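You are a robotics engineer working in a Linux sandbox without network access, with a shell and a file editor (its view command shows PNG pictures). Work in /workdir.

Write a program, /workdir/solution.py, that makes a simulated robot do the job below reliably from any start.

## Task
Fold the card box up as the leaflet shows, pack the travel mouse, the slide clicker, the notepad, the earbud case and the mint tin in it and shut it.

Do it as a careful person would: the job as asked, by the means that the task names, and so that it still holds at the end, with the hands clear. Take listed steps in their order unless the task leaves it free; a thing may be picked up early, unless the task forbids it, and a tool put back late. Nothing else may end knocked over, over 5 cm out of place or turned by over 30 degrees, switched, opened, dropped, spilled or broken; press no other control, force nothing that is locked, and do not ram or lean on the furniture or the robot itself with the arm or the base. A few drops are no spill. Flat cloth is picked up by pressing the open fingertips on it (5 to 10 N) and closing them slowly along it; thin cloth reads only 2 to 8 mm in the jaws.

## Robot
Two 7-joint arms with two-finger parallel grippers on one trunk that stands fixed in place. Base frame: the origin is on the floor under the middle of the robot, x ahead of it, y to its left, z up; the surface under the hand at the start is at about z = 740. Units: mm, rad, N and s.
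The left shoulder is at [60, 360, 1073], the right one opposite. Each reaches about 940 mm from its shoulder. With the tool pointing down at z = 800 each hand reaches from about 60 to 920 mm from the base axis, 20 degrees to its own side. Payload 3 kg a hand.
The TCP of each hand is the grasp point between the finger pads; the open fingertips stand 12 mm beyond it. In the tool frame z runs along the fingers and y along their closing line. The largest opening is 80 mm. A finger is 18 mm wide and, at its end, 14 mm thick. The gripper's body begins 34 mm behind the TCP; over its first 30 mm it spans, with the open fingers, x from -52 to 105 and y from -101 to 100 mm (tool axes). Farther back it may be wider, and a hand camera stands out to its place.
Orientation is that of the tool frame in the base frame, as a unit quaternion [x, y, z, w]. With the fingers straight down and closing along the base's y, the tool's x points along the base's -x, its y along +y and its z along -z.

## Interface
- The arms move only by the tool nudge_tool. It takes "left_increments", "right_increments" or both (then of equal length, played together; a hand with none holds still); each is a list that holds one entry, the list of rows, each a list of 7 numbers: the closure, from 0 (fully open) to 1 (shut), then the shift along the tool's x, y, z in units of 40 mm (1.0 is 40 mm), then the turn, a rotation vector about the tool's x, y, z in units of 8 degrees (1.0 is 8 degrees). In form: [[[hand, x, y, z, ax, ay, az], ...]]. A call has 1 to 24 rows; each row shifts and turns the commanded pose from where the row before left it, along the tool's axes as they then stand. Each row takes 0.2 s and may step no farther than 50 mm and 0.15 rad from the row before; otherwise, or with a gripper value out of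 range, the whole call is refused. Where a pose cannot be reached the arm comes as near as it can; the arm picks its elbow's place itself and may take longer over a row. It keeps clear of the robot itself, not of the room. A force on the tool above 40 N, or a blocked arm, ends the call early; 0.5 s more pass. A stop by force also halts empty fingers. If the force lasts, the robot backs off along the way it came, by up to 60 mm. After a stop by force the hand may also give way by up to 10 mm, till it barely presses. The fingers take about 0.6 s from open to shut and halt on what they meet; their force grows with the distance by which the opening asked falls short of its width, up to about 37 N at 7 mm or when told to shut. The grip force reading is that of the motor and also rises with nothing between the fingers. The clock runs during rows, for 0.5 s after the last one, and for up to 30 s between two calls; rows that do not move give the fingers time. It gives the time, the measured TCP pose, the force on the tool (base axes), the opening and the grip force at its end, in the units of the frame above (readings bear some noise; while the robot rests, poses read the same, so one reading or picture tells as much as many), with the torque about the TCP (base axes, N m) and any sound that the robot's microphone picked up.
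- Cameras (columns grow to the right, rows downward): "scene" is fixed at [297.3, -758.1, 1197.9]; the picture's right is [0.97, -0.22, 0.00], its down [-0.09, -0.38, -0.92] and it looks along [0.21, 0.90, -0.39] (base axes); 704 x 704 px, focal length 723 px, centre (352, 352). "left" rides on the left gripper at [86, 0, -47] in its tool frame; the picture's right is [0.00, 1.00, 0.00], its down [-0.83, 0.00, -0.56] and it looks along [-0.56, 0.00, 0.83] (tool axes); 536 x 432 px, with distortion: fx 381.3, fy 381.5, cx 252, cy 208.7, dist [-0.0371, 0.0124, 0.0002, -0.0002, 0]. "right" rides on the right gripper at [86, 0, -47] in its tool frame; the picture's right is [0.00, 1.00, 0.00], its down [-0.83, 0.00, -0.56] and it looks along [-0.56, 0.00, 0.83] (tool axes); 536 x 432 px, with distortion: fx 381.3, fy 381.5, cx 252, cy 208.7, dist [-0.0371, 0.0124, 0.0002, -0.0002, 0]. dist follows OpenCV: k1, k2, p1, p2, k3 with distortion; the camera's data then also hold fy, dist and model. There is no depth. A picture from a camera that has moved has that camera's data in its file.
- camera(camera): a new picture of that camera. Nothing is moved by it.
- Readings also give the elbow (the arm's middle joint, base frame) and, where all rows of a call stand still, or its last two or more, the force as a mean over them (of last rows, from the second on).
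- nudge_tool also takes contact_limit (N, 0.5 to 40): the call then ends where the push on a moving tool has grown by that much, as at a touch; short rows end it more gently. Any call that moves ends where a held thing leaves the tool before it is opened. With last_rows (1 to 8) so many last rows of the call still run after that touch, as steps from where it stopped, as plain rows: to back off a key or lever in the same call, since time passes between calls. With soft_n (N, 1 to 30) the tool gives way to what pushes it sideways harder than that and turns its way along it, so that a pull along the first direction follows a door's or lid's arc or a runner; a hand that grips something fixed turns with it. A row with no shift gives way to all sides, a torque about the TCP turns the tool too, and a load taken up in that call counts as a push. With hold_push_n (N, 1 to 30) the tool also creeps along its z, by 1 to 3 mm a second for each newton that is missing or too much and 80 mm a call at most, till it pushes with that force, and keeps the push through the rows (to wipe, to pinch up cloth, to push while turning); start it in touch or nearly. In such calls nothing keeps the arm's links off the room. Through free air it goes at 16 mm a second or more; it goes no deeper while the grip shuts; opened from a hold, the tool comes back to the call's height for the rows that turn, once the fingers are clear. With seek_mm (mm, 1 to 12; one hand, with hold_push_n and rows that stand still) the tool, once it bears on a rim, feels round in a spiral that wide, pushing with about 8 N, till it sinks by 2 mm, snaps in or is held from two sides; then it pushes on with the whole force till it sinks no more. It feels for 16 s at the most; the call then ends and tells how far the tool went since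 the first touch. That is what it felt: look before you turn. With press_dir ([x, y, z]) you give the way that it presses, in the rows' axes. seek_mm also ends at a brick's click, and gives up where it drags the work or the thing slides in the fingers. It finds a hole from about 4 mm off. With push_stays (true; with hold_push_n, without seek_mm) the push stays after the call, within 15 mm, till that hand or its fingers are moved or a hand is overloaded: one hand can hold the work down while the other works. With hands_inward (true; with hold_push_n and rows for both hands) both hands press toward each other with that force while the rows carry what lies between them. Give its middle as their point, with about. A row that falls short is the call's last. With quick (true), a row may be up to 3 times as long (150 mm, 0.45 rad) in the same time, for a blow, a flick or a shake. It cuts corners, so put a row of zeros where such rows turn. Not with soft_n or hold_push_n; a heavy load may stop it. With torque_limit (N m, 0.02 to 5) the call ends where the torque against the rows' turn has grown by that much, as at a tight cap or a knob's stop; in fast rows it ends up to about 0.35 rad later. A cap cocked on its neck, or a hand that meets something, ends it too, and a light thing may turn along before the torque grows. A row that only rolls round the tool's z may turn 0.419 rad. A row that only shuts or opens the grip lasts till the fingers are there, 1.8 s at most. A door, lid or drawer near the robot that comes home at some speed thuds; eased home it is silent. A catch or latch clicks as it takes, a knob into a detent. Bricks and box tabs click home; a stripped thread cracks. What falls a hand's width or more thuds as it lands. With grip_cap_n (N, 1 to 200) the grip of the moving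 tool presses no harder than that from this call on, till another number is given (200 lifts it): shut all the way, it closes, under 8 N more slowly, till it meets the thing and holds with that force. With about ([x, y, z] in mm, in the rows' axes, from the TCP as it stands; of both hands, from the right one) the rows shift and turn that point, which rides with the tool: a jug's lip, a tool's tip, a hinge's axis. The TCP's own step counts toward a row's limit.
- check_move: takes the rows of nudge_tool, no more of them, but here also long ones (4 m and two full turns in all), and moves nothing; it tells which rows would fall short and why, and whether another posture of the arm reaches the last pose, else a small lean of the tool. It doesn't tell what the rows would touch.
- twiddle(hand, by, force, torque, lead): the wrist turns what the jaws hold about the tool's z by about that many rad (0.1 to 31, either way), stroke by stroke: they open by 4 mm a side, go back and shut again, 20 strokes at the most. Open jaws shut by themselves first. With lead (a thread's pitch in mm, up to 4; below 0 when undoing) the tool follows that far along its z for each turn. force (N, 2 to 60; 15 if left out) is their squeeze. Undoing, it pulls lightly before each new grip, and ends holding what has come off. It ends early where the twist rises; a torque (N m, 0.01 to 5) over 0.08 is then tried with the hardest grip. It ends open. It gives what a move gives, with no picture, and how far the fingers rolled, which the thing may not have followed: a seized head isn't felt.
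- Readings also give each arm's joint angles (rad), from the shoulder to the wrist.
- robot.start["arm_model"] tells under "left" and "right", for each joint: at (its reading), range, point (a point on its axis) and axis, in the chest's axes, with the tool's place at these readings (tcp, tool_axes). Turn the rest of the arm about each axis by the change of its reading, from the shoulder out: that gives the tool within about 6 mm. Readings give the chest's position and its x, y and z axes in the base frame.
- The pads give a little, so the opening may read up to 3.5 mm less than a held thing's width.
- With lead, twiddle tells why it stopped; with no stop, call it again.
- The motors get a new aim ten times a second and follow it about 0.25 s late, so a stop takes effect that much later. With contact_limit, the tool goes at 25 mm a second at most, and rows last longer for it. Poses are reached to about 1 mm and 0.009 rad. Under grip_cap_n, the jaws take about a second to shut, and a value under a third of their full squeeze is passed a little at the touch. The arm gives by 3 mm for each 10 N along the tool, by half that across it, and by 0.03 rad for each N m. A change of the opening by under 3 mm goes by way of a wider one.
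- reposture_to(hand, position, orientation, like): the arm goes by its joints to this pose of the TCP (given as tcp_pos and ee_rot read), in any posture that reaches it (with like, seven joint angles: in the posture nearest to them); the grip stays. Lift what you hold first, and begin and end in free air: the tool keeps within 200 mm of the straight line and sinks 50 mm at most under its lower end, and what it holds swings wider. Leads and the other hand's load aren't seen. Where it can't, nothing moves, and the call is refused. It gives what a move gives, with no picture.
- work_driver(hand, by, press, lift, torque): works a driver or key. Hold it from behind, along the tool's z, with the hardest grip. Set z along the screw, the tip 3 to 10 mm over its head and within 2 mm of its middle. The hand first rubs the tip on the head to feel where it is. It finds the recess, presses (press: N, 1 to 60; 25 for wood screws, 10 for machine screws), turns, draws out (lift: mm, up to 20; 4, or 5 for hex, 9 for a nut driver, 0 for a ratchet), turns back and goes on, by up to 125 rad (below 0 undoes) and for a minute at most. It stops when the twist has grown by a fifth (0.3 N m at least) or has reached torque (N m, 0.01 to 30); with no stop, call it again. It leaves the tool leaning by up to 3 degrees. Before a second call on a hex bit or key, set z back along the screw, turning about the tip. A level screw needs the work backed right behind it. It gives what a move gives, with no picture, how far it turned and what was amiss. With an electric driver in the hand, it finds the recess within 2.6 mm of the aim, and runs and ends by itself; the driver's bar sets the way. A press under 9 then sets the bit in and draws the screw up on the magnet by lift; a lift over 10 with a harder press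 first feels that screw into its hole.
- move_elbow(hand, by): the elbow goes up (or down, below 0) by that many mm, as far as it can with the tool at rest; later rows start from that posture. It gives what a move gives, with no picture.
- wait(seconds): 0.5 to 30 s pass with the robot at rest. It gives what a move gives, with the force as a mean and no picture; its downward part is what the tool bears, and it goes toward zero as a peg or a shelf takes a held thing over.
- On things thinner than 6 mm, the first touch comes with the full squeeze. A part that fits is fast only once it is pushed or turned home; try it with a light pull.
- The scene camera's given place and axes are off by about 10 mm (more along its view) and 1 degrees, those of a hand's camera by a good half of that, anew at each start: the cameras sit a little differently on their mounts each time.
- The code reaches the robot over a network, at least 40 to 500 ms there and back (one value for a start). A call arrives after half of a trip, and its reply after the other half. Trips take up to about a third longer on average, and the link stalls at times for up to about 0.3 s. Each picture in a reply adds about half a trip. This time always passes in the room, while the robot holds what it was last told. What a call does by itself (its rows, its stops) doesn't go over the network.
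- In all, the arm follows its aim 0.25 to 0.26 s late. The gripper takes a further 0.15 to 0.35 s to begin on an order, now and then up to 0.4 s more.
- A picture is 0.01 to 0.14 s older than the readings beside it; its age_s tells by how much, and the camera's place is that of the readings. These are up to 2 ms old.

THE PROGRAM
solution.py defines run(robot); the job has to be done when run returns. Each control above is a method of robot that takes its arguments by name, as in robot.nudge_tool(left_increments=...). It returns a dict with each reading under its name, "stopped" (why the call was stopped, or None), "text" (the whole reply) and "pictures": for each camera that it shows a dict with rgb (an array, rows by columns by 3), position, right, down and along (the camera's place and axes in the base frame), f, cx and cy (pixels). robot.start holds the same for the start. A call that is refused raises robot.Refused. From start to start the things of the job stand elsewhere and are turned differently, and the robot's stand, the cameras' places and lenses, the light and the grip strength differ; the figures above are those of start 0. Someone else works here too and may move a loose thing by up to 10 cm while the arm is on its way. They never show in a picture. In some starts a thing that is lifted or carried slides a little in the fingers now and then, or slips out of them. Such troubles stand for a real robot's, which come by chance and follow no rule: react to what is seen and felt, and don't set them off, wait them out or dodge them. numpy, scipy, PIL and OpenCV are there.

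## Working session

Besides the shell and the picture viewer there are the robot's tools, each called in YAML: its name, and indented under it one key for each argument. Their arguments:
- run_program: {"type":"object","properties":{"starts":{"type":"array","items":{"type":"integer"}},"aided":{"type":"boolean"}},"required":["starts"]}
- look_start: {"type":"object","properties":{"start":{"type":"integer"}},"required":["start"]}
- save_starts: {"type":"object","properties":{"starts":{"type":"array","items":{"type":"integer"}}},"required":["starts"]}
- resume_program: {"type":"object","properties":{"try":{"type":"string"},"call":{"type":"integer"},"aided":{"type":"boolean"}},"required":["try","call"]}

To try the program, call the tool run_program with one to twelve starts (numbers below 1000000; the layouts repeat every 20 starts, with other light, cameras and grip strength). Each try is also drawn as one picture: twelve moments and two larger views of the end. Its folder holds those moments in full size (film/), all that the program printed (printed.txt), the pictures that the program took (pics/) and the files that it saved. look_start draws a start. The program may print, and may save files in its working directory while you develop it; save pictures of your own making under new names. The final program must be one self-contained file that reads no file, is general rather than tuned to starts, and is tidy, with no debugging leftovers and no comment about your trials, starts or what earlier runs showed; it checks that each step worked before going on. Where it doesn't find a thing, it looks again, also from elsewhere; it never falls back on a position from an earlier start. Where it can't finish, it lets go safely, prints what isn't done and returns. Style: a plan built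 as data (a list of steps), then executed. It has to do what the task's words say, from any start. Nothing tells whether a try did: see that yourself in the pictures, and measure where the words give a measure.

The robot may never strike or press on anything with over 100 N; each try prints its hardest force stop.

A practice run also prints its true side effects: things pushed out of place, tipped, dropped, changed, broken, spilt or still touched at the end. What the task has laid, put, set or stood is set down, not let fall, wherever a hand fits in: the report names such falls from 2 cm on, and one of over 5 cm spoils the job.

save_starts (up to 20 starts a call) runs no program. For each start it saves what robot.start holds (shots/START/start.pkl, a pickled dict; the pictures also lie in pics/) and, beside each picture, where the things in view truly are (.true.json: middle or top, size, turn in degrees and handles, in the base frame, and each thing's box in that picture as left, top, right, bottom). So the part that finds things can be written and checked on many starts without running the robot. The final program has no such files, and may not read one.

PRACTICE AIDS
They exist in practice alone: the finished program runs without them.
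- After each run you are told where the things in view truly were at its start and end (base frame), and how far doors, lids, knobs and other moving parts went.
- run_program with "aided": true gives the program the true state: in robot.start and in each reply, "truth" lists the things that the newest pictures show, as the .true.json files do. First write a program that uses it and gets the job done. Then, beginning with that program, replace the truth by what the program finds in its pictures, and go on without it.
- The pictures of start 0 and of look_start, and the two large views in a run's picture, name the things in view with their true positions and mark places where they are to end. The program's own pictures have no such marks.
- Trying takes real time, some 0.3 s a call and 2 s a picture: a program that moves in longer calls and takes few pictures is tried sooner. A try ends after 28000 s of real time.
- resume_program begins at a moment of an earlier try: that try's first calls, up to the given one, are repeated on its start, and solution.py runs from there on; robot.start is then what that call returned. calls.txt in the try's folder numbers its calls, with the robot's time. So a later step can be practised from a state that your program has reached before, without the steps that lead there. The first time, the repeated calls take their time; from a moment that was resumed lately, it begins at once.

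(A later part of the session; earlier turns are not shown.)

resume_program:
  try: "057_start10"
  call: 203
  aided: true

```text
start 10: the program ran to its end; ended at 535 s after 27 calls; force stops 0; side effects: desk box inner is still touched; desk box lid is still touched; picture: runs/058_start10/film.png
truly, at the start (base frame, mm): card box middle [549.0, 168.0, 741.0], turned 8.0 degrees; travel mouse middle [509.0, -123.0, 754.0], turned 71.0 degrees; card box inside top [548.0, 170.0, 743.0], turned 8.0 degrees; slide clicker middle [582.0, -250.0, 749.0], turned 136.0 degrees; notepad middle [680.0, -200.0, 750.0], turned -14.0 degrees; earbud case middle [647.0, -71.0, 751.0], turned 41.0 degrees; mint tin middle [770.0, -204.0, 749.0], turned 34.0 degrees; blue bag roll middle [505.0, -375.0, 822.0], turned -90.0 degrees; black bag roll middle [600.0, -375.0, 822.0], turned -90.0 degrees; green bag roll middle [695.0, -375.0, 822.0], turned -90.0 degrees; rod middle [600.0, -463.0, 760.0], turned -90.0 degrees; card box right side middle [668.0, 185.0, 741.0], turned to 0.0 degrees (shut 90.0, open 0.0); card box back wall middle [533.0, 273.0, 741.0], turned to -0.0 degrees (shut 90.0, open 0.0); card box front wall middle [564.0, 63.0, 741.0], turned to -0.0 degrees (shut 90.0, open 0.0); card box right back ear middle [653.0, 290.0, 741.0], turned to 0.0 degrees (shut 90.0, open 0.0); card box right front ear middle [684.0, 79.0, 741.0], turned to -0.0 degrees (shut 90.0, open 0.0)
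truly, at the end (base frame, mm): card box middle [525.0, 118.0, 741.0], turned 0.0 degrees; travel mouse middle [509.0, -123.0, 754.0], turned 71.0 degrees; card box inside top [525.0, 119.0, 743.0], turned 0.0 degrees; slide clicker middle [582.0, -250.0, 749.0], turned 136.0 degrees; notepad middle [680.0, -200.0, 750.0], turned -14.0 degrees; earbud case middle [647.0, -71.0, 751.0], turned 41.0 degrees; mint tin middle [770.0, -204.0, 749.0], turned 34.0 degrees; card box inner wall middle [526.0, 26.0, 815.0], turned to 34.6 degrees (shut 90.0, open 0.0); card box wall top middle [526.0, 16.0, 790.0], turned to 14.4 degrees (shut 90.0, open 0.0); card box lid middle [524.0, 325.0, 741.0], turned to 0.0 degrees (shut 90.0, open 0.0); card box front wall middle [526.0, 26.0, 764.0], turned to 66.8 degrees (shut 90.0, open 0.0); card box lid flap middle [523.0, 421.0, 741.0], turned to 0.2 degrees (shut 90.0, open 0.0); card box right front ear middle [596.0, 38.0, 769.0], turned to 86.0 degrees (shut 90.0, open 0.0); card box left front ear middle [456.0, 37.0, 769.0], turned to 85.9 degrees (shut 90.0, open 0.0); card box left lid wing middle [413.0, 327.0, 742.0], turned to 0.6 degrees (shut 90.0, open 0.0); card box right lid wing middle [635.0, 329.0, 742.0], turned to 1.4 degrees (shut 90.0, open 0.0)
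truly, parts that move: card box right side turns from 90 (shut) to 0 (open) degrees: 0 at the start, 0 to 90.2 on the way, 85.3 at the end; card box back wall turns from 90 (shut) to 0 (open) degrees: -0 at the start, -0.9 to 3.7 on the way, 2.9 at the end; card box front wall turns from 90 (shut) to 0 (open) degrees: -0 at the start, -0.4 to 66.8 on the way, 66.8 at the end; card box right back ear turns from 90 (shut) to 0 (open) degrees: 0 at the start, 0 to 85 on the way, 84.4 at the end; card box right front ear turns from 90 (shut) to 0 (open) degrees: -0 at the start, -0 to 86 on the way, 86 at the end; card box left back ear turns from 90 (shut) to 0 (open) degrees: -6.8 at the start, -7.1 to 147.9 on the way, 84.1 at the end; card box left side turns from 90 (shut) to 0 (open) degrees: 85.2 at the start, 84.7 to 90.2 on the way, 84.7 at the end; card box left front ear turns from 90 (shut) to 0 (open) degrees: 85.4 at the start, 84.7 to 85.9 on the way, 85.9 at the end
9 raise the front wall call 203 t=473
    . 208 hold_wall:870 box -1,0,2,-0,0 ns86 nfe85 nbe85 fs86 ffe85 fbe85 L(96,23,89 F1,-0,0 g40)
    . 209 hold_wall:871 box -1,0,2,-0,0  L(98,26,41 F-0,0,-0 g40)
    . 210 hold_wall:872 box 1,1,2,-0,0 fs90 L(98,25,41 F1,1,-0 g2)
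    . 211 carry:854 box 2,2,2,0,0  L(99,26,40 F-0,0,-0 g2)
    . 214 hook:962 box -4,1,39,0,17  L(77,25,104 F1,-0,0 g2) R(6,-164,42 F-1,-0,-0 g74)
    . 215 hook:963 box -4,1,40,0,17 FW3 L(77,25,104 F-0,-0,0 g2) R(2,-140,57 F1,0,-1 g74)
    . 217 clasp:966 box -22,2,12,7,4 FW14 wt23 iw25 bw3 fs85 L(77,25,104 F0,-0,0 g60) R(2,-140,57 F0,0,0 g3)
    . 220 lift_front:1095 box -4,-0,28,0,15 FW2 wt29 iw60 R(13,-137,51 F1,1,3 g3)
    . 221 seat:972 box 2,1,2,0,0 wt22 iw67 R(13,-136,28 F-1,-0,2 g3)
    . 222 carry:854 box 2,1,2,0,1 FW0 R(14,-136,28 F-0,0,1 g3)
    . 223 lift_front:1099 box 3,1,2,0,0  L(0,241,43 F1,-1,1 g80) R(14,-136,28 F-1,1,2 g2)
    . 224 pin:840 box 3,1,2,0,0  L(1,240,18 F1,0,-1 g80) R(14,-136,28 F-1,0,3 g2)
    . 225 pin:841 box 3,1,1,0,0  L(0,240,15 F-5,0,26 g80) R(14,-136,29 F1,0,2 g2)
   ! 226 lift_front:1108  (row 8: the arm would meet the other arm; short by 11.0 mm and 0.087 rad)
    . 226 lift_front:1108 box 4,2,1,0,0 FW67 wt15 iw35 L(0,240,15 F-2,3,26 g80) R(15,-90,75 F0,-4,3 g2)
   ! 227 lift_front:1108  (row 1: the arm would meet the other arm; short by 11.0 mm and 0.07 rad)
    . 227 lift_front:1108 box 4,2,1,0,0  L(0,240,15 F-3,2,26 g80) R(15,-90,75 F0,-3,4 g2)
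   ! 228 lift_front:1108  (row 1: the arm would meet the other arm; short by 10.0 mm and 0.07 rad)
    . 228 lift_front:1108 box 4,2,1,0,0  L(0,240,15 F-2,2,26 g80) R(15,-90,75 F1,-4,4 g2)
   ! 229 lift_front:1108  (row 1: the arm would meet the other arm; short by 11.0 mm and 0.07 rad)
    . 229 lift_front:1108 box 4,2,1,0,0  L(0,240,15 F-3,2,26 g80) R(15,-90,75 F0,-4,4 g2)
   ! 230 lift_front:1108  (row 1: the arm would meet the other arm; short by 11.0 mm and 0.07 rad)
    . 230 lift_front:1108 box 4,2,1,0,0  L(0,240,15 F-2,1,26 g80) R(15,-90,75 F1,-4,4 g2)
HITCH 230 a pose is out of reach [('lift_front', 1108), ('go', 210), ('play', 177)]
    . 230  box 4,2,1,0,0  L(0,240,15 F-2,1,26 g80) R(15,-90,75 F1,-4,4 g2)
end t=534 real 92 table 740.0 FW67 wt14 iw35 bw3 ns85 nfe86 nbe84 fs85 ffe86 fbe84
```

```bash
cd /workdir && ls && ls src dev && wc -l src/*.py dev/*.py && cat src/a_base.py
```

```text
dev
pics
runs
shots
solution.py
src
start0
dev:
build.py
crop.py
e.py
items_test.py
kin.py
layouts.py
lib.py
m.py
p.sh
sheet.py
t_collect.py
tail.py
util.py
vis.py
x.py

src:
a_base.py
b_sight.py
c_job.py
d_fold.py
e_pack.py
f_plan.py
   252 src/a_base.py
   426 src/b_sight.py
   139 src/c_job.py
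   448 src/d_fold.py
     1 src/e_pack.py
    33 src/f_plan.py
    15 dev/build.py
    10 dev/crop.py
    20 dev/e.py
    21 dev/items_test.py
    29 dev/kin.py
    12 dev/layouts.py
   148 dev/lib.py
   253 dev/m.py
    16 dev/sheet.py
    27 dev/t_collect.py
    74 dev/tail.py
    17 dev/util.py
    22 dev/vis.py
     8 dev/x.py
  1971 total
"""Fold the card box as its leaflet shows, pack five things in it and shut it.

Lengths are in mm and angles in degrees. The box frame has its origin on the table under the
middle of the box's floor, with Y toward the lid and X away from the robot.
"""
import re
from collections import namedtuple
from contextlib import contextmanager, suppress
from itertools import product

import cv2
import numpy as np
from scipy.spatial.transform import Rotation

EX, EY, UP = np.eye(3)
TIP = 12.2                      # the fingertips stand this far beyond the TCP
FINGER = 8.5                    # half of a fingertip's width
CARD = 3.0
OPEN = 80.0
LOW = 830.0                     # a hand at this height clears the walls of the box
HIGH = 945.0                    # and at this one the rolls and the half-open lid
LENS = np.array([86.0, 0.0, -47.0])

Pose = namedtuple('Pose', 'p R gap', defaults=(None,))


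class Hitch(Exception):
    """A step has not gone as planned."""


class OutOfReach(Hitch):
    """An arm has fallen short of a pose."""


# ---------------------------------------------------------------- geometry

def sind(a):
    return np.sin(np.radians(a))


def cosd(a):
    return np.cos(np.radians(a))


def vec(x, y, z=0.0):
    return np.array([x, y, z], float)


def unit(v):
    return np.asarray(v, float) / np.linalg.norm(v)


def wrap(angle, period=360.0):
    return (angle + period / 2) % period - period / 2


def rot(axis, angle):
    return Rotation.from_rotvec(unit(axis) * np.radians(angle)).as_matrix()


def rotvec(R):
    return Rotation.from_matrix(R).as_rotvec()


def from_rotvec(v):
    return Rotation.from_rotvec(v).as_matrix()


def tool(along, camera_side):
    """Tool axes with the fingers pointing `along` and the camera toward `camera_side`."""
    z = unit(along)
    x = unit(camera_side - z * (camera_side @ z))
    return np.column_stack([x, np.cross(z, x), z])


def downward(heading):
    """Fingers straight down; at heading 0 the camera is toward -x, at 90 toward -y."""
    return rot(UP, heading) @ tool(-UP, -EX)


def viewpoint(eye, heading, tilt):
    """The pose that puts the hand's camera at `eye`; at a tilt of 34 it looks straight down."""
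    R = downward(heading) @ rot(EY, tilt)
    return Pose(eye - R @ LENS, R)


def hand_blocks(gap):
    """Blocks that enclose the fingers, the gripper, its camera and the wrist: low and high corners in the tool frame."""
    half = gap / 2
    return np.array([((-9, half, -10), (9, half + 18, TIP)), ((-9, -half - 18, -10), (9, -half, TIP)),
                     ((-11, -half - 27, -34), (11, half + 27, -10)), ((-32, -102, -105), (32, 102, -34)),
                     ((-52, -30, -125), (108, 30, -34)), ((-46, -46, -260), (46, 46, -105))])


class Frame:
    """A place and three axes in the base frame."""

    def __init__(self, origin, axes):
        self.origin, self.axes = origin, axes

    def point(self, p):
        return self.origin + np.asarray(p, float) @ self.axes.T

    def local(self, p):
        return (p - self.origin) @ self.axes

    def pose(self, p, R, gap=None):
        return Pose(self.point(p), self.axes @ R, gap)

    def local_pose(self, pose):
        return Pose(self.local(pose.p), self.axes.T @ pose.R)

    def tipped(self, axis, pivot, angle):
        Q = rot(axis, angle)
        return Frame(self.point(pivot - Q @ pivot), self.axes @ Q)


# ---------------------------------------------------------------- arms

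class Rig:
    """The robot and its newest readings."""

    def __init__(self, robot):
        self.robot, self.last, self.sounds = robot, robot.start, []
        self.left, self.right = Arm(self, 'left'), Arm(self, 'right')

    def call(self, control, **arguments):
        try:
            reply = getattr(self.robot, control)(**arguments)
        except self.robot.Refused as refusal:
            raise Hitch(f'{control} was refused: {refusal}') from None
        self.last = {**self.last, **reply}
        self.sounds += re.findall(r'heard: (.*)', reply['text'])
        return reply

    def wait(self, seconds):
        self.call('wait', seconds=seconds)

    def play(self, ways, step=45.0, turn=8.0, rest=0, resumes=4, **options):
        """Take each arm through its poses, all in time; tell whether a touch ended the move."""
        tracks = {arm: [] for arm in ways}
        for poses in zip(*ways.values()):
            starts = [track[-1] if track else arm.aim for arm, track in tracks.items()]
            spins = [rotvec(a.R.T @ b.R) for a, b in zip(starts, poses)]
            count = int(np.ceil(max(max(1, np.linalg.norm(b.p - a.p) / step, np.degrees(np.linalg.norm(spin)) / turn)
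                                    for a, b, spin in zip(starts, poses, spins))))
            for track, a, b, spin in zip(tracks.values(), starts, poses, spins):
                track += [Pose(a.p + (b.p - a.p) * u, a.R @ from_rotvec(spin * u), a.gap if b.gap is None else b.gap)
                          for u in np.arange(1, count + 1) / count]
        for track in tracks.values():
            track += [track[-1]] * rest
        for first in range(0, len(track), 24):
            parts = {arm: track[first:first + 24] for arm, track in tracks.items()}
            reply = self.call('nudge_tool', **options,
                              **{arm.side + '_increments': [arm.rows(part)] for arm, part in parts.items()})
            for arm, part in parts.items():
                arm.aim = part[-1]
            stopped, short = reply['stopped'], re.search(r'out of reach.*?row (\d+)', reply['text'])
            if not stopped and not short:
                continue
            idle = {arm: arm.aim for arm in (self.left, self.right) if arm not in ways and stopped}
            for arm in (*ways, *idle):
                arm.sync()
            if stopped and 'left the tool' not in stopped and not any(f'{arm.side} hand' in stopped for arm in idle):
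                if 'contact_limit' in options:
                    return True
                raise Hitch(stopped)
            row = first + int((re.search(r'row (\d+)', stopped) if stopped else short).group(1))
            if not resumes or row >= len(track) and not stopped:
                if max(np.linalg.norm(arm.pos - track[-1].p) for arm, track in tracks.items()) > 4:
                    raise OutOfReach('a pose is out of reach')
                return False
            for arm, aim in idle.items():           # a stop takes the push off a hand that holds the work down
                if np.linalg.norm(aim.p - arm.pos) > 3:
                    self.play({arm: [aim]}, 2.5, resumes=0)
            remainder = {arm: track[min(row, len(track) - 1):] for arm, track in tracks.items()}
            return self.play(remainder, step, turn, 0, resumes - 1, **options)
        return False


class Arm:
    """One arm: its readings, the pose it was last given, and its moves."""

    def __init__(self, rig, side):
        self.rig, self.side = rig, side
        self.sign = 1 if side == 'left' else -1
        self.shoulder = vec(60, 360 * self.sign)
        self.aim = Pose(self.pos, self.ori, OPEN)

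    def reading(self, name):
        return np.array(self.rig.last[f'{self.side}_{name}'], float)

    pos = property(lambda self: self.reading('tcp_pos'))
    ori = property(lambda self: Rotation.from_quat(self.reading('ee_rot')).as_matrix())
    gap = property(lambda self: float(self.reading('finger_gap')))
    force = property(lambda self: self.reading('ft_force'))

    def sync(self):
        self.aim = Pose(self.pos, self.ori, self.aim.gap)

    def rows(self, track):
        rows, a = [], self.aim
        for b in track:
            row = [1 - b.gap / OPEN, *(a.R.T @ (b.p - a.p) / 40), *(np.degrees(rotvec(a.R.T @ b.R)) / 8)]
            rows.append([float(v) for v in row])
            a = b
        return rows

    def go(self, *way, **options):
        return self.rig.play({self: way}, **options)

    def shift(self, by, **options):
        return self.go(Pose(self.aim.p + by, self.aim.R), **options)

    def grip(self, gap, **options):
        self.go(self.aim._replace(gap=gap), **options)

    def middle_heading(self, place):
        """The heading at which the wrist is in the middle of its range; it turns about 160 either way."""
        reach = place - self.shoulder
        return np.degrees(np.arctan2(reach[1], reach[0])) - 45 * self.sign

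    def twist(self, pose):
        """How far the wrist is turned from the middle of its range at this pose."""
        heading = np.degrees(np.arctan2(-pose.R[0, 1] - pose.R[1, 0], pose.R[1, 1] - pose.R[0, 0]))
        return wrap(heading - self.middle_heading(pose.p))

    def route(self, goal, height):
        """Up to `height`, across, and down to the goal."""
        here = self.aim
        start = vec(*here.p[:2], max(here.p[2], height))
        end = vec(*goal.p[:2], max(goal.p[2], height))
        h0, h1 = (self.middle_heading(pose.p) + self.twist(pose) for pose in (here, goal))
        lean0, lean1 = rotvec(downward(h0).T @ here.R), rotvec(downward(h1).T @ goal.R)
        way = [Pose(start, here.R)] if start[2] - here.p[2] > 3 else []
        way += [Pose(start + (end - start) * u, downward(h0 + (h1 - h0) * u) @ from_rotvec(lean0 + (lean1 - lean0) * u), goal.gap)
                for u in np.linspace(0, 1, int(abs(h1 - h0) / 30) + 2)[1:]]
        return way + [goal] * bool(end[2] - goal.p[2] > 1)

    def travel(self, goal, height=HIGH):
        self.sync()
        self.go(*self.route(goal, height))
        self.sync()

    def press(self, force, depth):
        """Push down with about that force, going no more than `depth` lower."""
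        floor = self.aim.p[2] - depth
        while self.force[2] < force - 2 and self.aim.p[2] > floor:
            self.shift(-UP * np.clip((force - self.force[2]) / 3.5, 1, 6), step=2, rest=3)

    def picture(self):
        return self.rig.call('camera', camera=self.side)['pictures'][self.side]
```

```bash
cd /workdir && cat src/b_sight.py
```

```text
# ---------------------------------------------------------------- pictures

def ramp(value, low, high):
    return np.clip((value - low) / (high - low), 0, 1)


def resample(loop, spacing):
    """Points along a closed polygon, about `spacing` apart, with the unit vectors of their sides."""
    sides = np.roll(loop, -1, 0) - loop
    lengths = np.linalg.norm(sides, axis=1)
    ends = np.cumsum(lengths)
    along = np.arange(spacing / 2, ends[-1], spacing)
    side = np.searchsorted(ends, along)
    direction = sides[side] / lengths[side, None]
    return loop[side] + direction * (along - ends[side] + lengths[side])[:, None], direction


class Lens:
    """What is learnt about a hand's camera: how it sits on its mount, and how it shows grey."""

    def __init__(self):
        self.mount = np.zeros(6)        # turn (degrees) and shift, in the camera's axes
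        self.grey = None

    def learn_grey(self, rgb):
        pixels = cv2.blur(rgb, (5, 5))[::4, ::4].reshape(-1, 3)
        pixels = pixels[(pixels[:, 1] > np.median(pixels[:, 1])) & (pixels.max(1) < 245)]
        tints = np.log(pixels / pixels[:, 1:2])
        tint = vec(0.02, 0, -0.12)
        for radius in (0.2, 0.15, 0.12, 0.1, 0.08):
            near = np.linalg.norm(tints - tint, axis=1) < radius
            tint = np.median(tints[near], 0) if near.any() else tint
        self.grey = np.exp(tint).astype(np.float32)


class View:
    """A hand camera's picture, white-balanced, with the means to project into it."""

    def __init__(self, picture, lens, hand, other_hand):
        self.camera, self.lens = picture, lens
        rgb = picture['rgb'].astype(np.float32) + 2
        if lens.grey is None:
            lens.learn_grey(rgb)
        self.sharp = cv2.GaussianBlur(rgb, (0, 0), 0.7) / lens.grey
        self.soft = np.log(cv2.GaussianBlur(rgb, (0, 0), 1.2) / lens.grey)
        self.maps = {}
        self.free = np.ones(rgb.shape[:2], np.float32)
        for side in (-1, 1):
            finger = [(x, side * (hand.gap / 2 + y), z) for x in (-11, 11)
                      for y, z in ((-2, 14), (17, 14), (-2, -30), (45, -30))]
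            self.hide(Frame(hand.p, hand.R).point(finger))
        for low, high in hand_blocks(other_hand.gap):
            self.hide(Frame(other_hand.p, other_hand.R).point(list(product(*zip(low - 4, high + 4)))))

    def hide(self, corners):
        """Leave out the part of the picture that a body with these corners covers."""
        if self.frame().local(corners)[:, 2].min() > 5:
            cv2.fillConvexPoly(self.free, cv2.convexHull(self.project(corners).astype(np.int32)), 0)

    def frame(self, mount=None):
        mount = self.lens.mount if mount is None else mount
        axes = np.column_stack([self.camera[k] for k in ('right', 'down', 'along')])
        return Frame(self.camera['position'] + axes @ mount[3:], axes @ from_rotvec(np.radians(mount[:3])))

    def project(self, points, mount=None):
        c = self.camera
        p = self.frame(mount).local(points)
        depth = np.maximum(p[..., 2], 5)
        x, y = p[..., 0] / depth, p[..., 1] / depth
        k1, k2, p1, p2, k3 = c.get('dist', np.zeros(5))
        r2 = np.minimum(x * x + y * y, 1.5)
        radial = 1 + r2 * (k1 + r2 * (k2 + r2 * k3))
        x, y = (x * radial + 2 * p1 * x * y + p2 * (r2 + 2 * x * x),
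                y * radial + 2 * p2 * x * y + p1 * (r2 + 2 * y * y))
        return np.stack([c['cx'] + c['f'] * x, c['cy'] + c.get('fy', c['f']) * y], -1)

    def onto(self, points, height):
        """Where the rays through these points meet the level plane at `height`."""
        eye = self.frame().origin
        return eye + (points - eye) * ((height - eye[2]) / np.minimum(points[..., 2:] - eye[2], -1))

    @staticmethod
    def sample(image, uv):
        uv = np.asarray(uv, np.float32)
        values = cv2.remap(image, uv.reshape(-1, uv.shape[-2], 2), None, cv2.INTER_LINEAR)
        return values.reshape(uv.shape[:-1])

    def hue(self, name):
        """Two images for a colour: one with its sharp edges, one that steps by about 1 onto it."""
        if name not in self.maps:
            r, g, b = cv2.split(self.sharp)
            red, light, blue = cv2.split(self.soft)
            red, blue = red - light, blue - light
            self.maps[name] = {
                'card': lambda: (r - b, ramp(red, 0.05, 0.11) * ramp(-blue, 0.08, 0.18) * ramp(blue - 2 * -red, -0.55, -0.4)),
                'blue': lambda: (b - r, ramp(blue - red, 0.15, 0.45)),
                'yellow': lambda: (g - b, ramp(-blue - 2 * red, 0.25, 0.55)),
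                'green': lambda: (g - r, ramp(-red, 0.08, 0.25) * ramp(-blue, -0.25, -0.15)),
                'black': lambda: (-g, -light / 0.7 - ramp(np.hypot(red, blue), 0.25, 0.5)),
                'white': lambda: (b, (light + blue) / 0.3),
            }[name]()
        return self.maps[name]

    def plan(self, image, corner, cells, cell, height):
        """The image laid out on a level plane (rows along x), and which of its cells are seen."""
        x, y = np.meshgrid(*(corner[k] + cell * np.arange(cells[k]) for k in (0, 1)), indexing='ij')
        uv = self.project(np.dstack([x, y, np.full(x.shape, height)]))
        return self.sample(image, uv), self.sample(self.free, uv) > 0.99


# ---------------------------------------------------------------- shapes

SPACING = 3.0                   # between the points of an outline
Fit = namedtuple('Fit', 'share length doubt')       # of the visible outline matched; errors of the state


class Shape:
    """A body of known form and colour. Its state is x, y, yaw, the height it rests at, and any fold angles."""

    tolerance = 2.5             # pixels

    def __init__(self, colour, state):
        self.colour, self.state = colour, np.array(state, float)

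    @property
    def frame(self):
        return self.parts(self.state)[0]

    def parts(self, state):
        return [Frame(vec(state[0], state[1], state[3]), rot(UP, state[2]))]

    def faces(self, eye):
        """The polygons that make up the shape as seen from `eye`, one for each part, in that part's axes."""
        raise NotImplementedError

    def rim(self, view):
        """Points on the visible outline: their parts, places on them, pixels and outward normals."""
        frames, rows = self.parts(self.state), []
        body = np.zeros(view.free.shape, np.float32)
        for part, face in enumerate(self.faces(view.frame().origin)):
            local, direction = resample(face, SPACING)
            uv = view.project(frames[part].point(local))
            tangent = view.project(frames[part].point(local + 0.5 * direction)) - uv
            normal = tangent[:, ::-1] * (1, -1) / (np.linalg.norm(tangent, axis=1)[:, None] + 1e-9)
            normal *= np.sign(cv2.contourArea(uv.astype(np.float32), oriented=True))
            cv2.fillPoly(body, [np.round(uv * 8).astype(np.int32)], 1, shift=3)
            rows.append((np.full(len(uv), part), local, uv, normal, np.linalg.norm(tangent, axis=1)))
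        part, local, uv, normal, length = (np.concatenate(column) for column in zip(*rows))
        across = uv[:, None] + normal[:, None] * np.array([-4.0, 3, 6, 9])[:, None]
        keep = (view.sample(body, across)[:, 1:].max(1) < 0.1) & (view.sample(view.free, across).min(1) > 0.99) & (length > 0.1)
        return part[keep], local[keep], uv[keep], normal[keep]

    def match(self, view, reach):
        """Pair the outline with the nearest edges of the shape's colour, up to `reach` pixels off."""
        part, local, uv, normal = self.rim(view)
        if not len(uv):
            return part, local, uv, normal, np.zeros(0, bool)
        offsets = np.arange(-reach - 4.0, reach + 5)
        across = uv[:, None] + normal[:, None] * offsets[:, None]
        sharp, like = (view.sample(image, across) for image in view.hue(self.colour))
        free = view.sample(view.free, across) > 0.99
        slope = sharp[:, 2:-4] - sharp[:, 4:-2]
        true_edge = (like[:, :-8] + like[:, 1:-7] - like[:, 7:-1] - like[:, 8:] > 0.9) & free[:, :-8] & free[:, 8:]
        true_edge &= (slope[:, 1:-1] >= slope[:, :-2]) & (slope[:, 1:-1] > slope[:, 2:])
        merit = slope[:, 1:-1] * true_edge * np.exp(-0.5 * (offsets[4:-4] / reach) ** 2)
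        best, each = merit.argmax(1), np.arange(len(uv))
        before, peak, after = (slope[each, best + k] for k in range(3))
        fraction = np.clip(0.5 * (before - after) / np.minimum(before - 2 * peak + after, -1e-6), -1, 1)
        edge = uv + normal * (offsets[4:-4][best] + fraction)[:, None]
        return part, local, edge, normal, merit.max(1) > 0

    def place(self, state, part, local):
        frames = self.parts(state)
        axes, origins = np.array([f.axes for f in frames]), np.array([f.origin for f in frames])
        return np.einsum('nij,nj->ni', axes[part], local) + origins[part]

    def fit(self, views, spread, reaches=(16, 10, 6, 4, 3), calibrate=False):
        """Move the state, within its `spread`, till the outline lies on the edges in the views.

        With `calibrate` the cameras' mounts are fitted too.
        """
        lenses = list({id(view.lens): view.lens for view in views}.values()) if calibrate else []
        size = len(self.state)
        prior = np.concatenate([self.state] + [np.zeros(6) for _ in lenses])
        spread = np.concatenate([spread] + [(0.7, 0.7, 0.7, 6, 6, 6) for _ in lenses])
        values = np.concatenate([self.state] + [lens.mount for lens in lenses])
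        free = np.flatnonzero(spread)

        def misfit(values):
            mounts = {id(lens): values[size + 6 * k:size + 6 * k + 6] for k, lens in enumerate(lenses)}
            return np.concatenate([
                ((view.project(self.place(values[:size], part[ok], local[ok]), mounts.get(id(view.lens))) - edge[ok]) * normal[ok]).sum(1)
                for view, (part, local, edge, normal, ok) in zip(views, matches)])

        for reach in reaches:
            matches = [self.match(view, reach) for view in views]
            error = misfit(values)
            slopes = np.column_stack([(misfit(values + 0.05 * np.eye(len(values))[k]) - error) / 0.05 for k in free])
            change = np.zeros(len(free))
            for scale in (1.0, 0.5, 0.3, 0.25):
                weight = 0.25 / (1 + ((error + slopes @ change) / max(1.0, scale * reach)) ** 2) ** 2
                normal_matrix = (slopes.T * weight) @ slopes + np.diag(spread[free] ** -2.0)
                change = np.linalg.solve(normal_matrix, (prior - values)[free] / spread[free] ** 2 - (slopes.T * weight) @ error)
            values[free] += change
            self.state = values[:size].copy()
            for k, lens in enumerate(lenses):
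                lens.mount = values[size + 6 * k:size + 6 * k + 6].copy()
        doubt = np.zeros(len(values))
        doubt[free] = np.sqrt(np.diag(np.linalg.inv(normal_matrix)))
        matched = (np.abs(misfit(values)) < self.tolerance).sum()
        return Fit(matched / max(sum(len(match[0]) for match in matches), 1), matched * SPACING, doubt[:size])

    def search(self, view, radius, turns, cell, count=1):
        """The states near the present one that best cover patches of the shape's colour, each with its merit."""
        present, height, found = self.state.copy(), self.state[3], []
        half = int(self.size / cell) + 8
        wide = int(radius / cell)
        like, seen = view.plan(view.hue(self.colour)[1], present[:2] - (wide + half) * cell, [2 * (wide + half) + 1] * 2, cell, height)
        if self.colour in ('black', 'white'):
            like = like - np.median(like[seen]) if seen.any() else like
        else:
            like = cv2.morphologyEx(like, cv2.MORPH_CLOSE, np.ones((15, 15))) if self.colour == 'green' else like
        like = ((np.clip(like, 0, 1) * 2 - 1) * seen).astype(np.float32)
        for turn in turns:
            self.state[2] = present[2] + turn
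            body = np.zeros((2 * half + 1,) * 2, np.float32)
            for frame, face in zip(self.parts(self.state), self.faces(view.frame().origin)):
                cells = (view.onto(frame.point(face), height)[:, :2] - present[:2]) / cell + half
                cv2.fillPoly(body, [np.round(cells[:, ::-1] * 8).astype(np.int32)], 1, shift=3)
            ring = cv2.dilate(body, np.ones((9, 9))) - body
            found.append(cv2.matchTemplate(like, body / body.sum() - ring / ring.sum(), cv2.TM_CCORR))
        self.state = present
        found, states = np.array(found), []
        for _ in range(count):
            k, i, j = np.unravel_index(found.argmax(), found.shape)
            move = np.r_[(i - wide) * cell, (j - wide) * cell, turns[k], np.zeros(len(present) - 3)]
            states.append((found[k, i, j], present + move))
            found[:, max(i - 8, 0):i + 9, max(j - 8, 0):j + 9] = -np.inf
        return states


class Solid(Shape):
    """A block whose corners are rounded with three radii."""

    def __init__(self, colour, extent, radii, table):
        super().__init__(colour, [0, 0, 0, table])
        self.extent, radii = np.array(extent, float), np.array(radii, float)
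        rays = np.array([(cosd(a) * cosd(e), sind(a) * cosd(e), sind(e))
                         for a in np.arange(7.5, 360, 15) for e in (-80, -50, -25, -5, 5, 25, 50, 80)])
        self.points = np.sign(rays) * (self.extent / 2 - radii) + rays * radii + UP * self.extent[2] / 2
        self.size = 1.5 * np.linalg.norm(self.points, axis=1).max()
        self.turns = np.zeros(1) if np.all(2 * radii[:2] == extent[0]) else np.arange(0.0, 180, 12)

    def faces(self, eye):
        eye = self.frame.local(eye)
        flat = (self.points - eye)[:, :2] / np.maximum(eye[2] - self.points[:, 2:], 1)
        return [self.points[cv2.convexHull(flat.astype(np.float32), returnPoints=False)[:, 0]]]

    def settle(self, view, reaches=(14, 10, 7, 5, 4)):
        """Fit the thing to a view; returns the share of its whole outline that was matched."""
        fit = self.fit([view], np.array([20, 20, 20 * self.turns.any(), 0]), reaches)
        face = self.faces(view.frame().origin)[0]
        return fit.length / np.linalg.norm(face - np.roll(face, 1, 0), axis=1).sum()

    def spot(self, views, centres, radius, allowed=lambda place: True):
        """Look for the thing round the centres and move it to where it fits best; returns how well."""
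        best, best_state = 0.0, self.state
        for view in views:
            found = []
            for centre in centres:
                self.state = np.array([*centre[:2], 0, best_state[3]])
                found += self.search(view, radius, self.turns, 3.0, 3)
            found = [(merit, state) for merit, state in found if allowed(state[:2])]
            for _, self.state in sorted(found, key=lambda pair: -pair[0])[:4]:
                share = self.settle(view)
                if share > best:
                    best, best_state = share, self.state
        self.state = best_state
        return best


# ---------------------------------------------------------------- the blank

Panel = namedtuple('Panel', 'parent crease out length outline')


def mirrored(half):
    return half + [(-x, y) for x, y in half[::-1]]


def blank_panels():
    """The blank as it lies flat: each panel's parent, a point of its crease, its direction, length and outline."""
    panels = {
        'floor': Panel(None, None, None, None, mirrored([(96.5, -81.5), (96.5, 81.3)])),
        'front wall': Panel('floor', vec(0, -81.5), -EY, 49.9, mirrored([(98, -131.4), (98, -81.5)])),
        'wall top': Panel('front wall', vec(0, -131.4), -EY, 6.0, mirrored([(93.7, -137.4), (94, -131.4)])),
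        'inner wall': Panel('wall top', vec(0, -137.4), -EY, 48.1, mirrored(
            [(35.4, -184.3), (37.4, -187.3), (68.4, -187.3), (71, -184.3), (90.8, -184.3), (93.6, -137.4)])),
        'back wall': Panel('floor', vec(0, 81.3), EY, 49.2, mirrored([(96, 81.3), (96, 130.5)])),
        'lid': Panel('back wall', vec(0, 130.5), EY, 152.5, mirrored([(92.7, 130.5), (92.7, 284)])),
        'lid flap': Panel('lid', vec(0, 283), EY, 40.0, mirrored([(87.2, 283.7), (75.3, 324.6)])),
    }
    for name, s in (('near', -1), ('far', 1)):
        for part, parent, crease, out, length, outline in (
                ('side', 'floor', (96.5, 0), s * EX, 48.5, [(96.5, -79.8), (145.2, -79.8), (145.2, 79.8), (96.5, 79.8)]),
                ('front ear', name + ' side', (96.5, -79.8), -EY, 58.0,
                 [(99.5, -79.8), (99.5, -138.1), (133.3, -138.1), (143.3, -118.1), (143.3, -79.8)]),
                ('back ear', name + ' side', (96.5, 79.8), EY, 55.0,
                 [(99.5, 79.8), (99.5, 134.7), (133.3, 134.7), (143.3, 115), (143.3, 79.8)]),
                ('wing', 'lid', (92.5, 215), s * EX, 40.5,
                 [(92.5, 136.7), (100.3, 138.5), (108.6, 144.2), (116.2, 152.6), (124.9, 166.2), (132.7, 182.4),
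                  (132.8, 261.1), (92.5, 277)])):
            panels[f'{name} {part}'] = Panel(parent, vec(s * crease[0], crease[1]), out, length,
                                             [(s * x, y) for x, y in outline])
    return panels


PANELS = blank_panels()
FOLD = {name: k + 3 for k, name in enumerate(PANELS) if k}


class Box(Shape):
    """The card box at any stage of folding."""

    size = 360.0

    def __init__(self, x, y, table):
        super().__init__('card', [x, y, 0, table] + [0] * len(FOLD))

    def __getitem__(self, panel):
        return self.state[FOLD[panel]]

    def __setitem__(self, panel, angle):
        self.state[FOLD[panel]] = angle

    def parts(self, state):
        frames = {'floor': super().parts(state)[0]}
        for name, k in FOLD.items():
            panel = PANELS[name]
            axis = vec(panel.out[1], -panel.out[0])
            frames[name] = frames[panel.parent].tipped(axis, panel.crease + UP * CARD / 2, state[k])
        return list(frames.values())

    def faces(self, eye):
        """A lying panel is outlined by its near face; a standing one, whose cut edge shows, by its far face."""
        return [np.array([(x, y, CARD * ((frame.local(eye)[2] > CARD / 2) == (abs(frame.axes[2, 2]) > 0.75)))
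                          for x, y in panel.outline])
                for frame, panel in zip(self.parts(self.state), PANELS.values())]

    def ear_angle(self, view, name):
        """The angle at which an ear's top edge lies on a speckled line, as the cut flutes show."""
        green = view.sharp[..., 1]
        speckle = cv2.GaussianBlur(np.abs(np.log(green / cv2.medianBlur(green, 5))), (0, 0), 1.0)
        top = np.c_[np.linspace(*PANELS[name].outline[-2:], 32)[:24], np.full(24, CARD / 2)]
        state, merits = self.state.copy(), {}
        for angle in range(-20, 130, 2):
            state[FOLD[name]] = angle
            frame = self.parts(state)[list(PANELS).index(name)]
            merits[angle] = np.median(view.sample(speckle, view.project(frame.point(top))))
        return max(merits, key=merits.get)


# ---------------------------------------------------------------- the table

LEAFLET = vec(193, 420, 265)     # its depth, width and height as it leans
MAP_CORNER, MAP_CELLS, MAP_CELL = np.array([120.0, -600.0]), (470, 680), 2.0


def along_lines(steps, slope):
    """Shear a map so that its lines x = x0 + slope * y become rows."""
    shifts = np.round(slope * (MAP_CORNER[1] / MAP_CELL + np.arange(steps.shape[1]))).astype(int)
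    return np.take_along_axis(steps, np.clip(np.arange(len(steps))[:, None] + shifts, 0, len(steps) - 1), 0)


def table_maps(view, table):
    """Maps of the table's plane: brightness against the table's own, likeness to card, and what is seen."""
    light, seen = view.plan(view.soft[..., 2], MAP_CORNER, MAP_CELLS, MAP_CELL, table)
    red, _ = view.plan(view.soft[..., 0], MAP_CORNER, MAP_CELLS, MAP_CELL, table)
    card, _ = view.plan(view.hue('card')[1], MAP_CORNER, MAP_CELLS, MAP_CELL, table)
    grey = seen & (np.abs(red - light) < 0.1) & (light > np.log(45))
    level = np.median(light[grey]) if grey.any() else 0.0
    return light - level, card, cv2.erode(seen.astype(np.uint8), np.ones((13, 1))) > 0


def ahead(image, cells):
    """The map as it is some cells farther from the robot, averaged over four cells."""
    return np.roll(cv2.blur(image, (1, 4)), -cells, 0)


def find_table_edge(views, table):
    """A point and the direction (degrees from y) of the edge where the dark floor gives way to the table."""
    steps = 0
    for view in views:
        light, _, seen = table_maps(view, table)
        top = ramp(light, -0.65, -0.3)
        steps = np.maximum(steps, np.maximum(ahead(top, 3) - ahead(top, -1) - ahead(top, -12), 0) * seen)
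    merit, x, slope = max((rows.max(), rows.argmax(), slope) for slope in np.arange(-0.1, 0.101, 0.005)
                          for rows in [along_lines(steps, slope).sum(1)])
    if merit * MAP_CELL < 150:
        raise Hitch("the table's edge was not found")
    return Frame(vec(MAP_CORNER[0] + (x + 0.5) * MAP_CELL, 0, table), rot(UP, -np.degrees(np.arctan(slope))))


def find_leaflet(views, table, beyond):
    """The middle and the axes of the foot of the leaflet: a bright edge with a shadow before it."""
    total, count = 0, 0
    for view in views:
        light, card, seen = table_maps(view, table)
        step = np.clip(ahead(light, 4) - ahead(light, -2), 0, 0.4) * ramp(ahead(light, 4), -0.15, 0.05)
        seen &= ahead(card, -3) < 0.3
        total, count = total + (step - 0.12) * seen, count + seen
    steps = (total / np.maximum(count, 1)).astype(np.float32)
    steps[:int((beyond - MAP_CORNER[0]) / MAP_CELL)] = 0
    found = []
    for slope in np.arange(-0.3, 0.301, 0.01):
        cells = int(LEAFLET[1] / MAP_CELL / np.hypot(1, slope))
        sums = cv2.boxFilter(along_lines(steps, slope), -1, (cells, 1), normalize=False, borderType=cv2.BORDER_CONSTANT)
        i, j = np.unravel_index(sums.argmax(), sums.shape)
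        x, y = MAP_CORNER + MAP_CELL * np.array([i, j])
        found.append((sums.max() * MAP_CELL, x + slope * y, y, slope))
    merit, x, y, slope = max(found)
    if merit < 15:
        raise Hitch('the leaflet was not found')
    return Frame(vec(x, y, table), rot(UP, -np.degrees(np.arctan(slope))))
```

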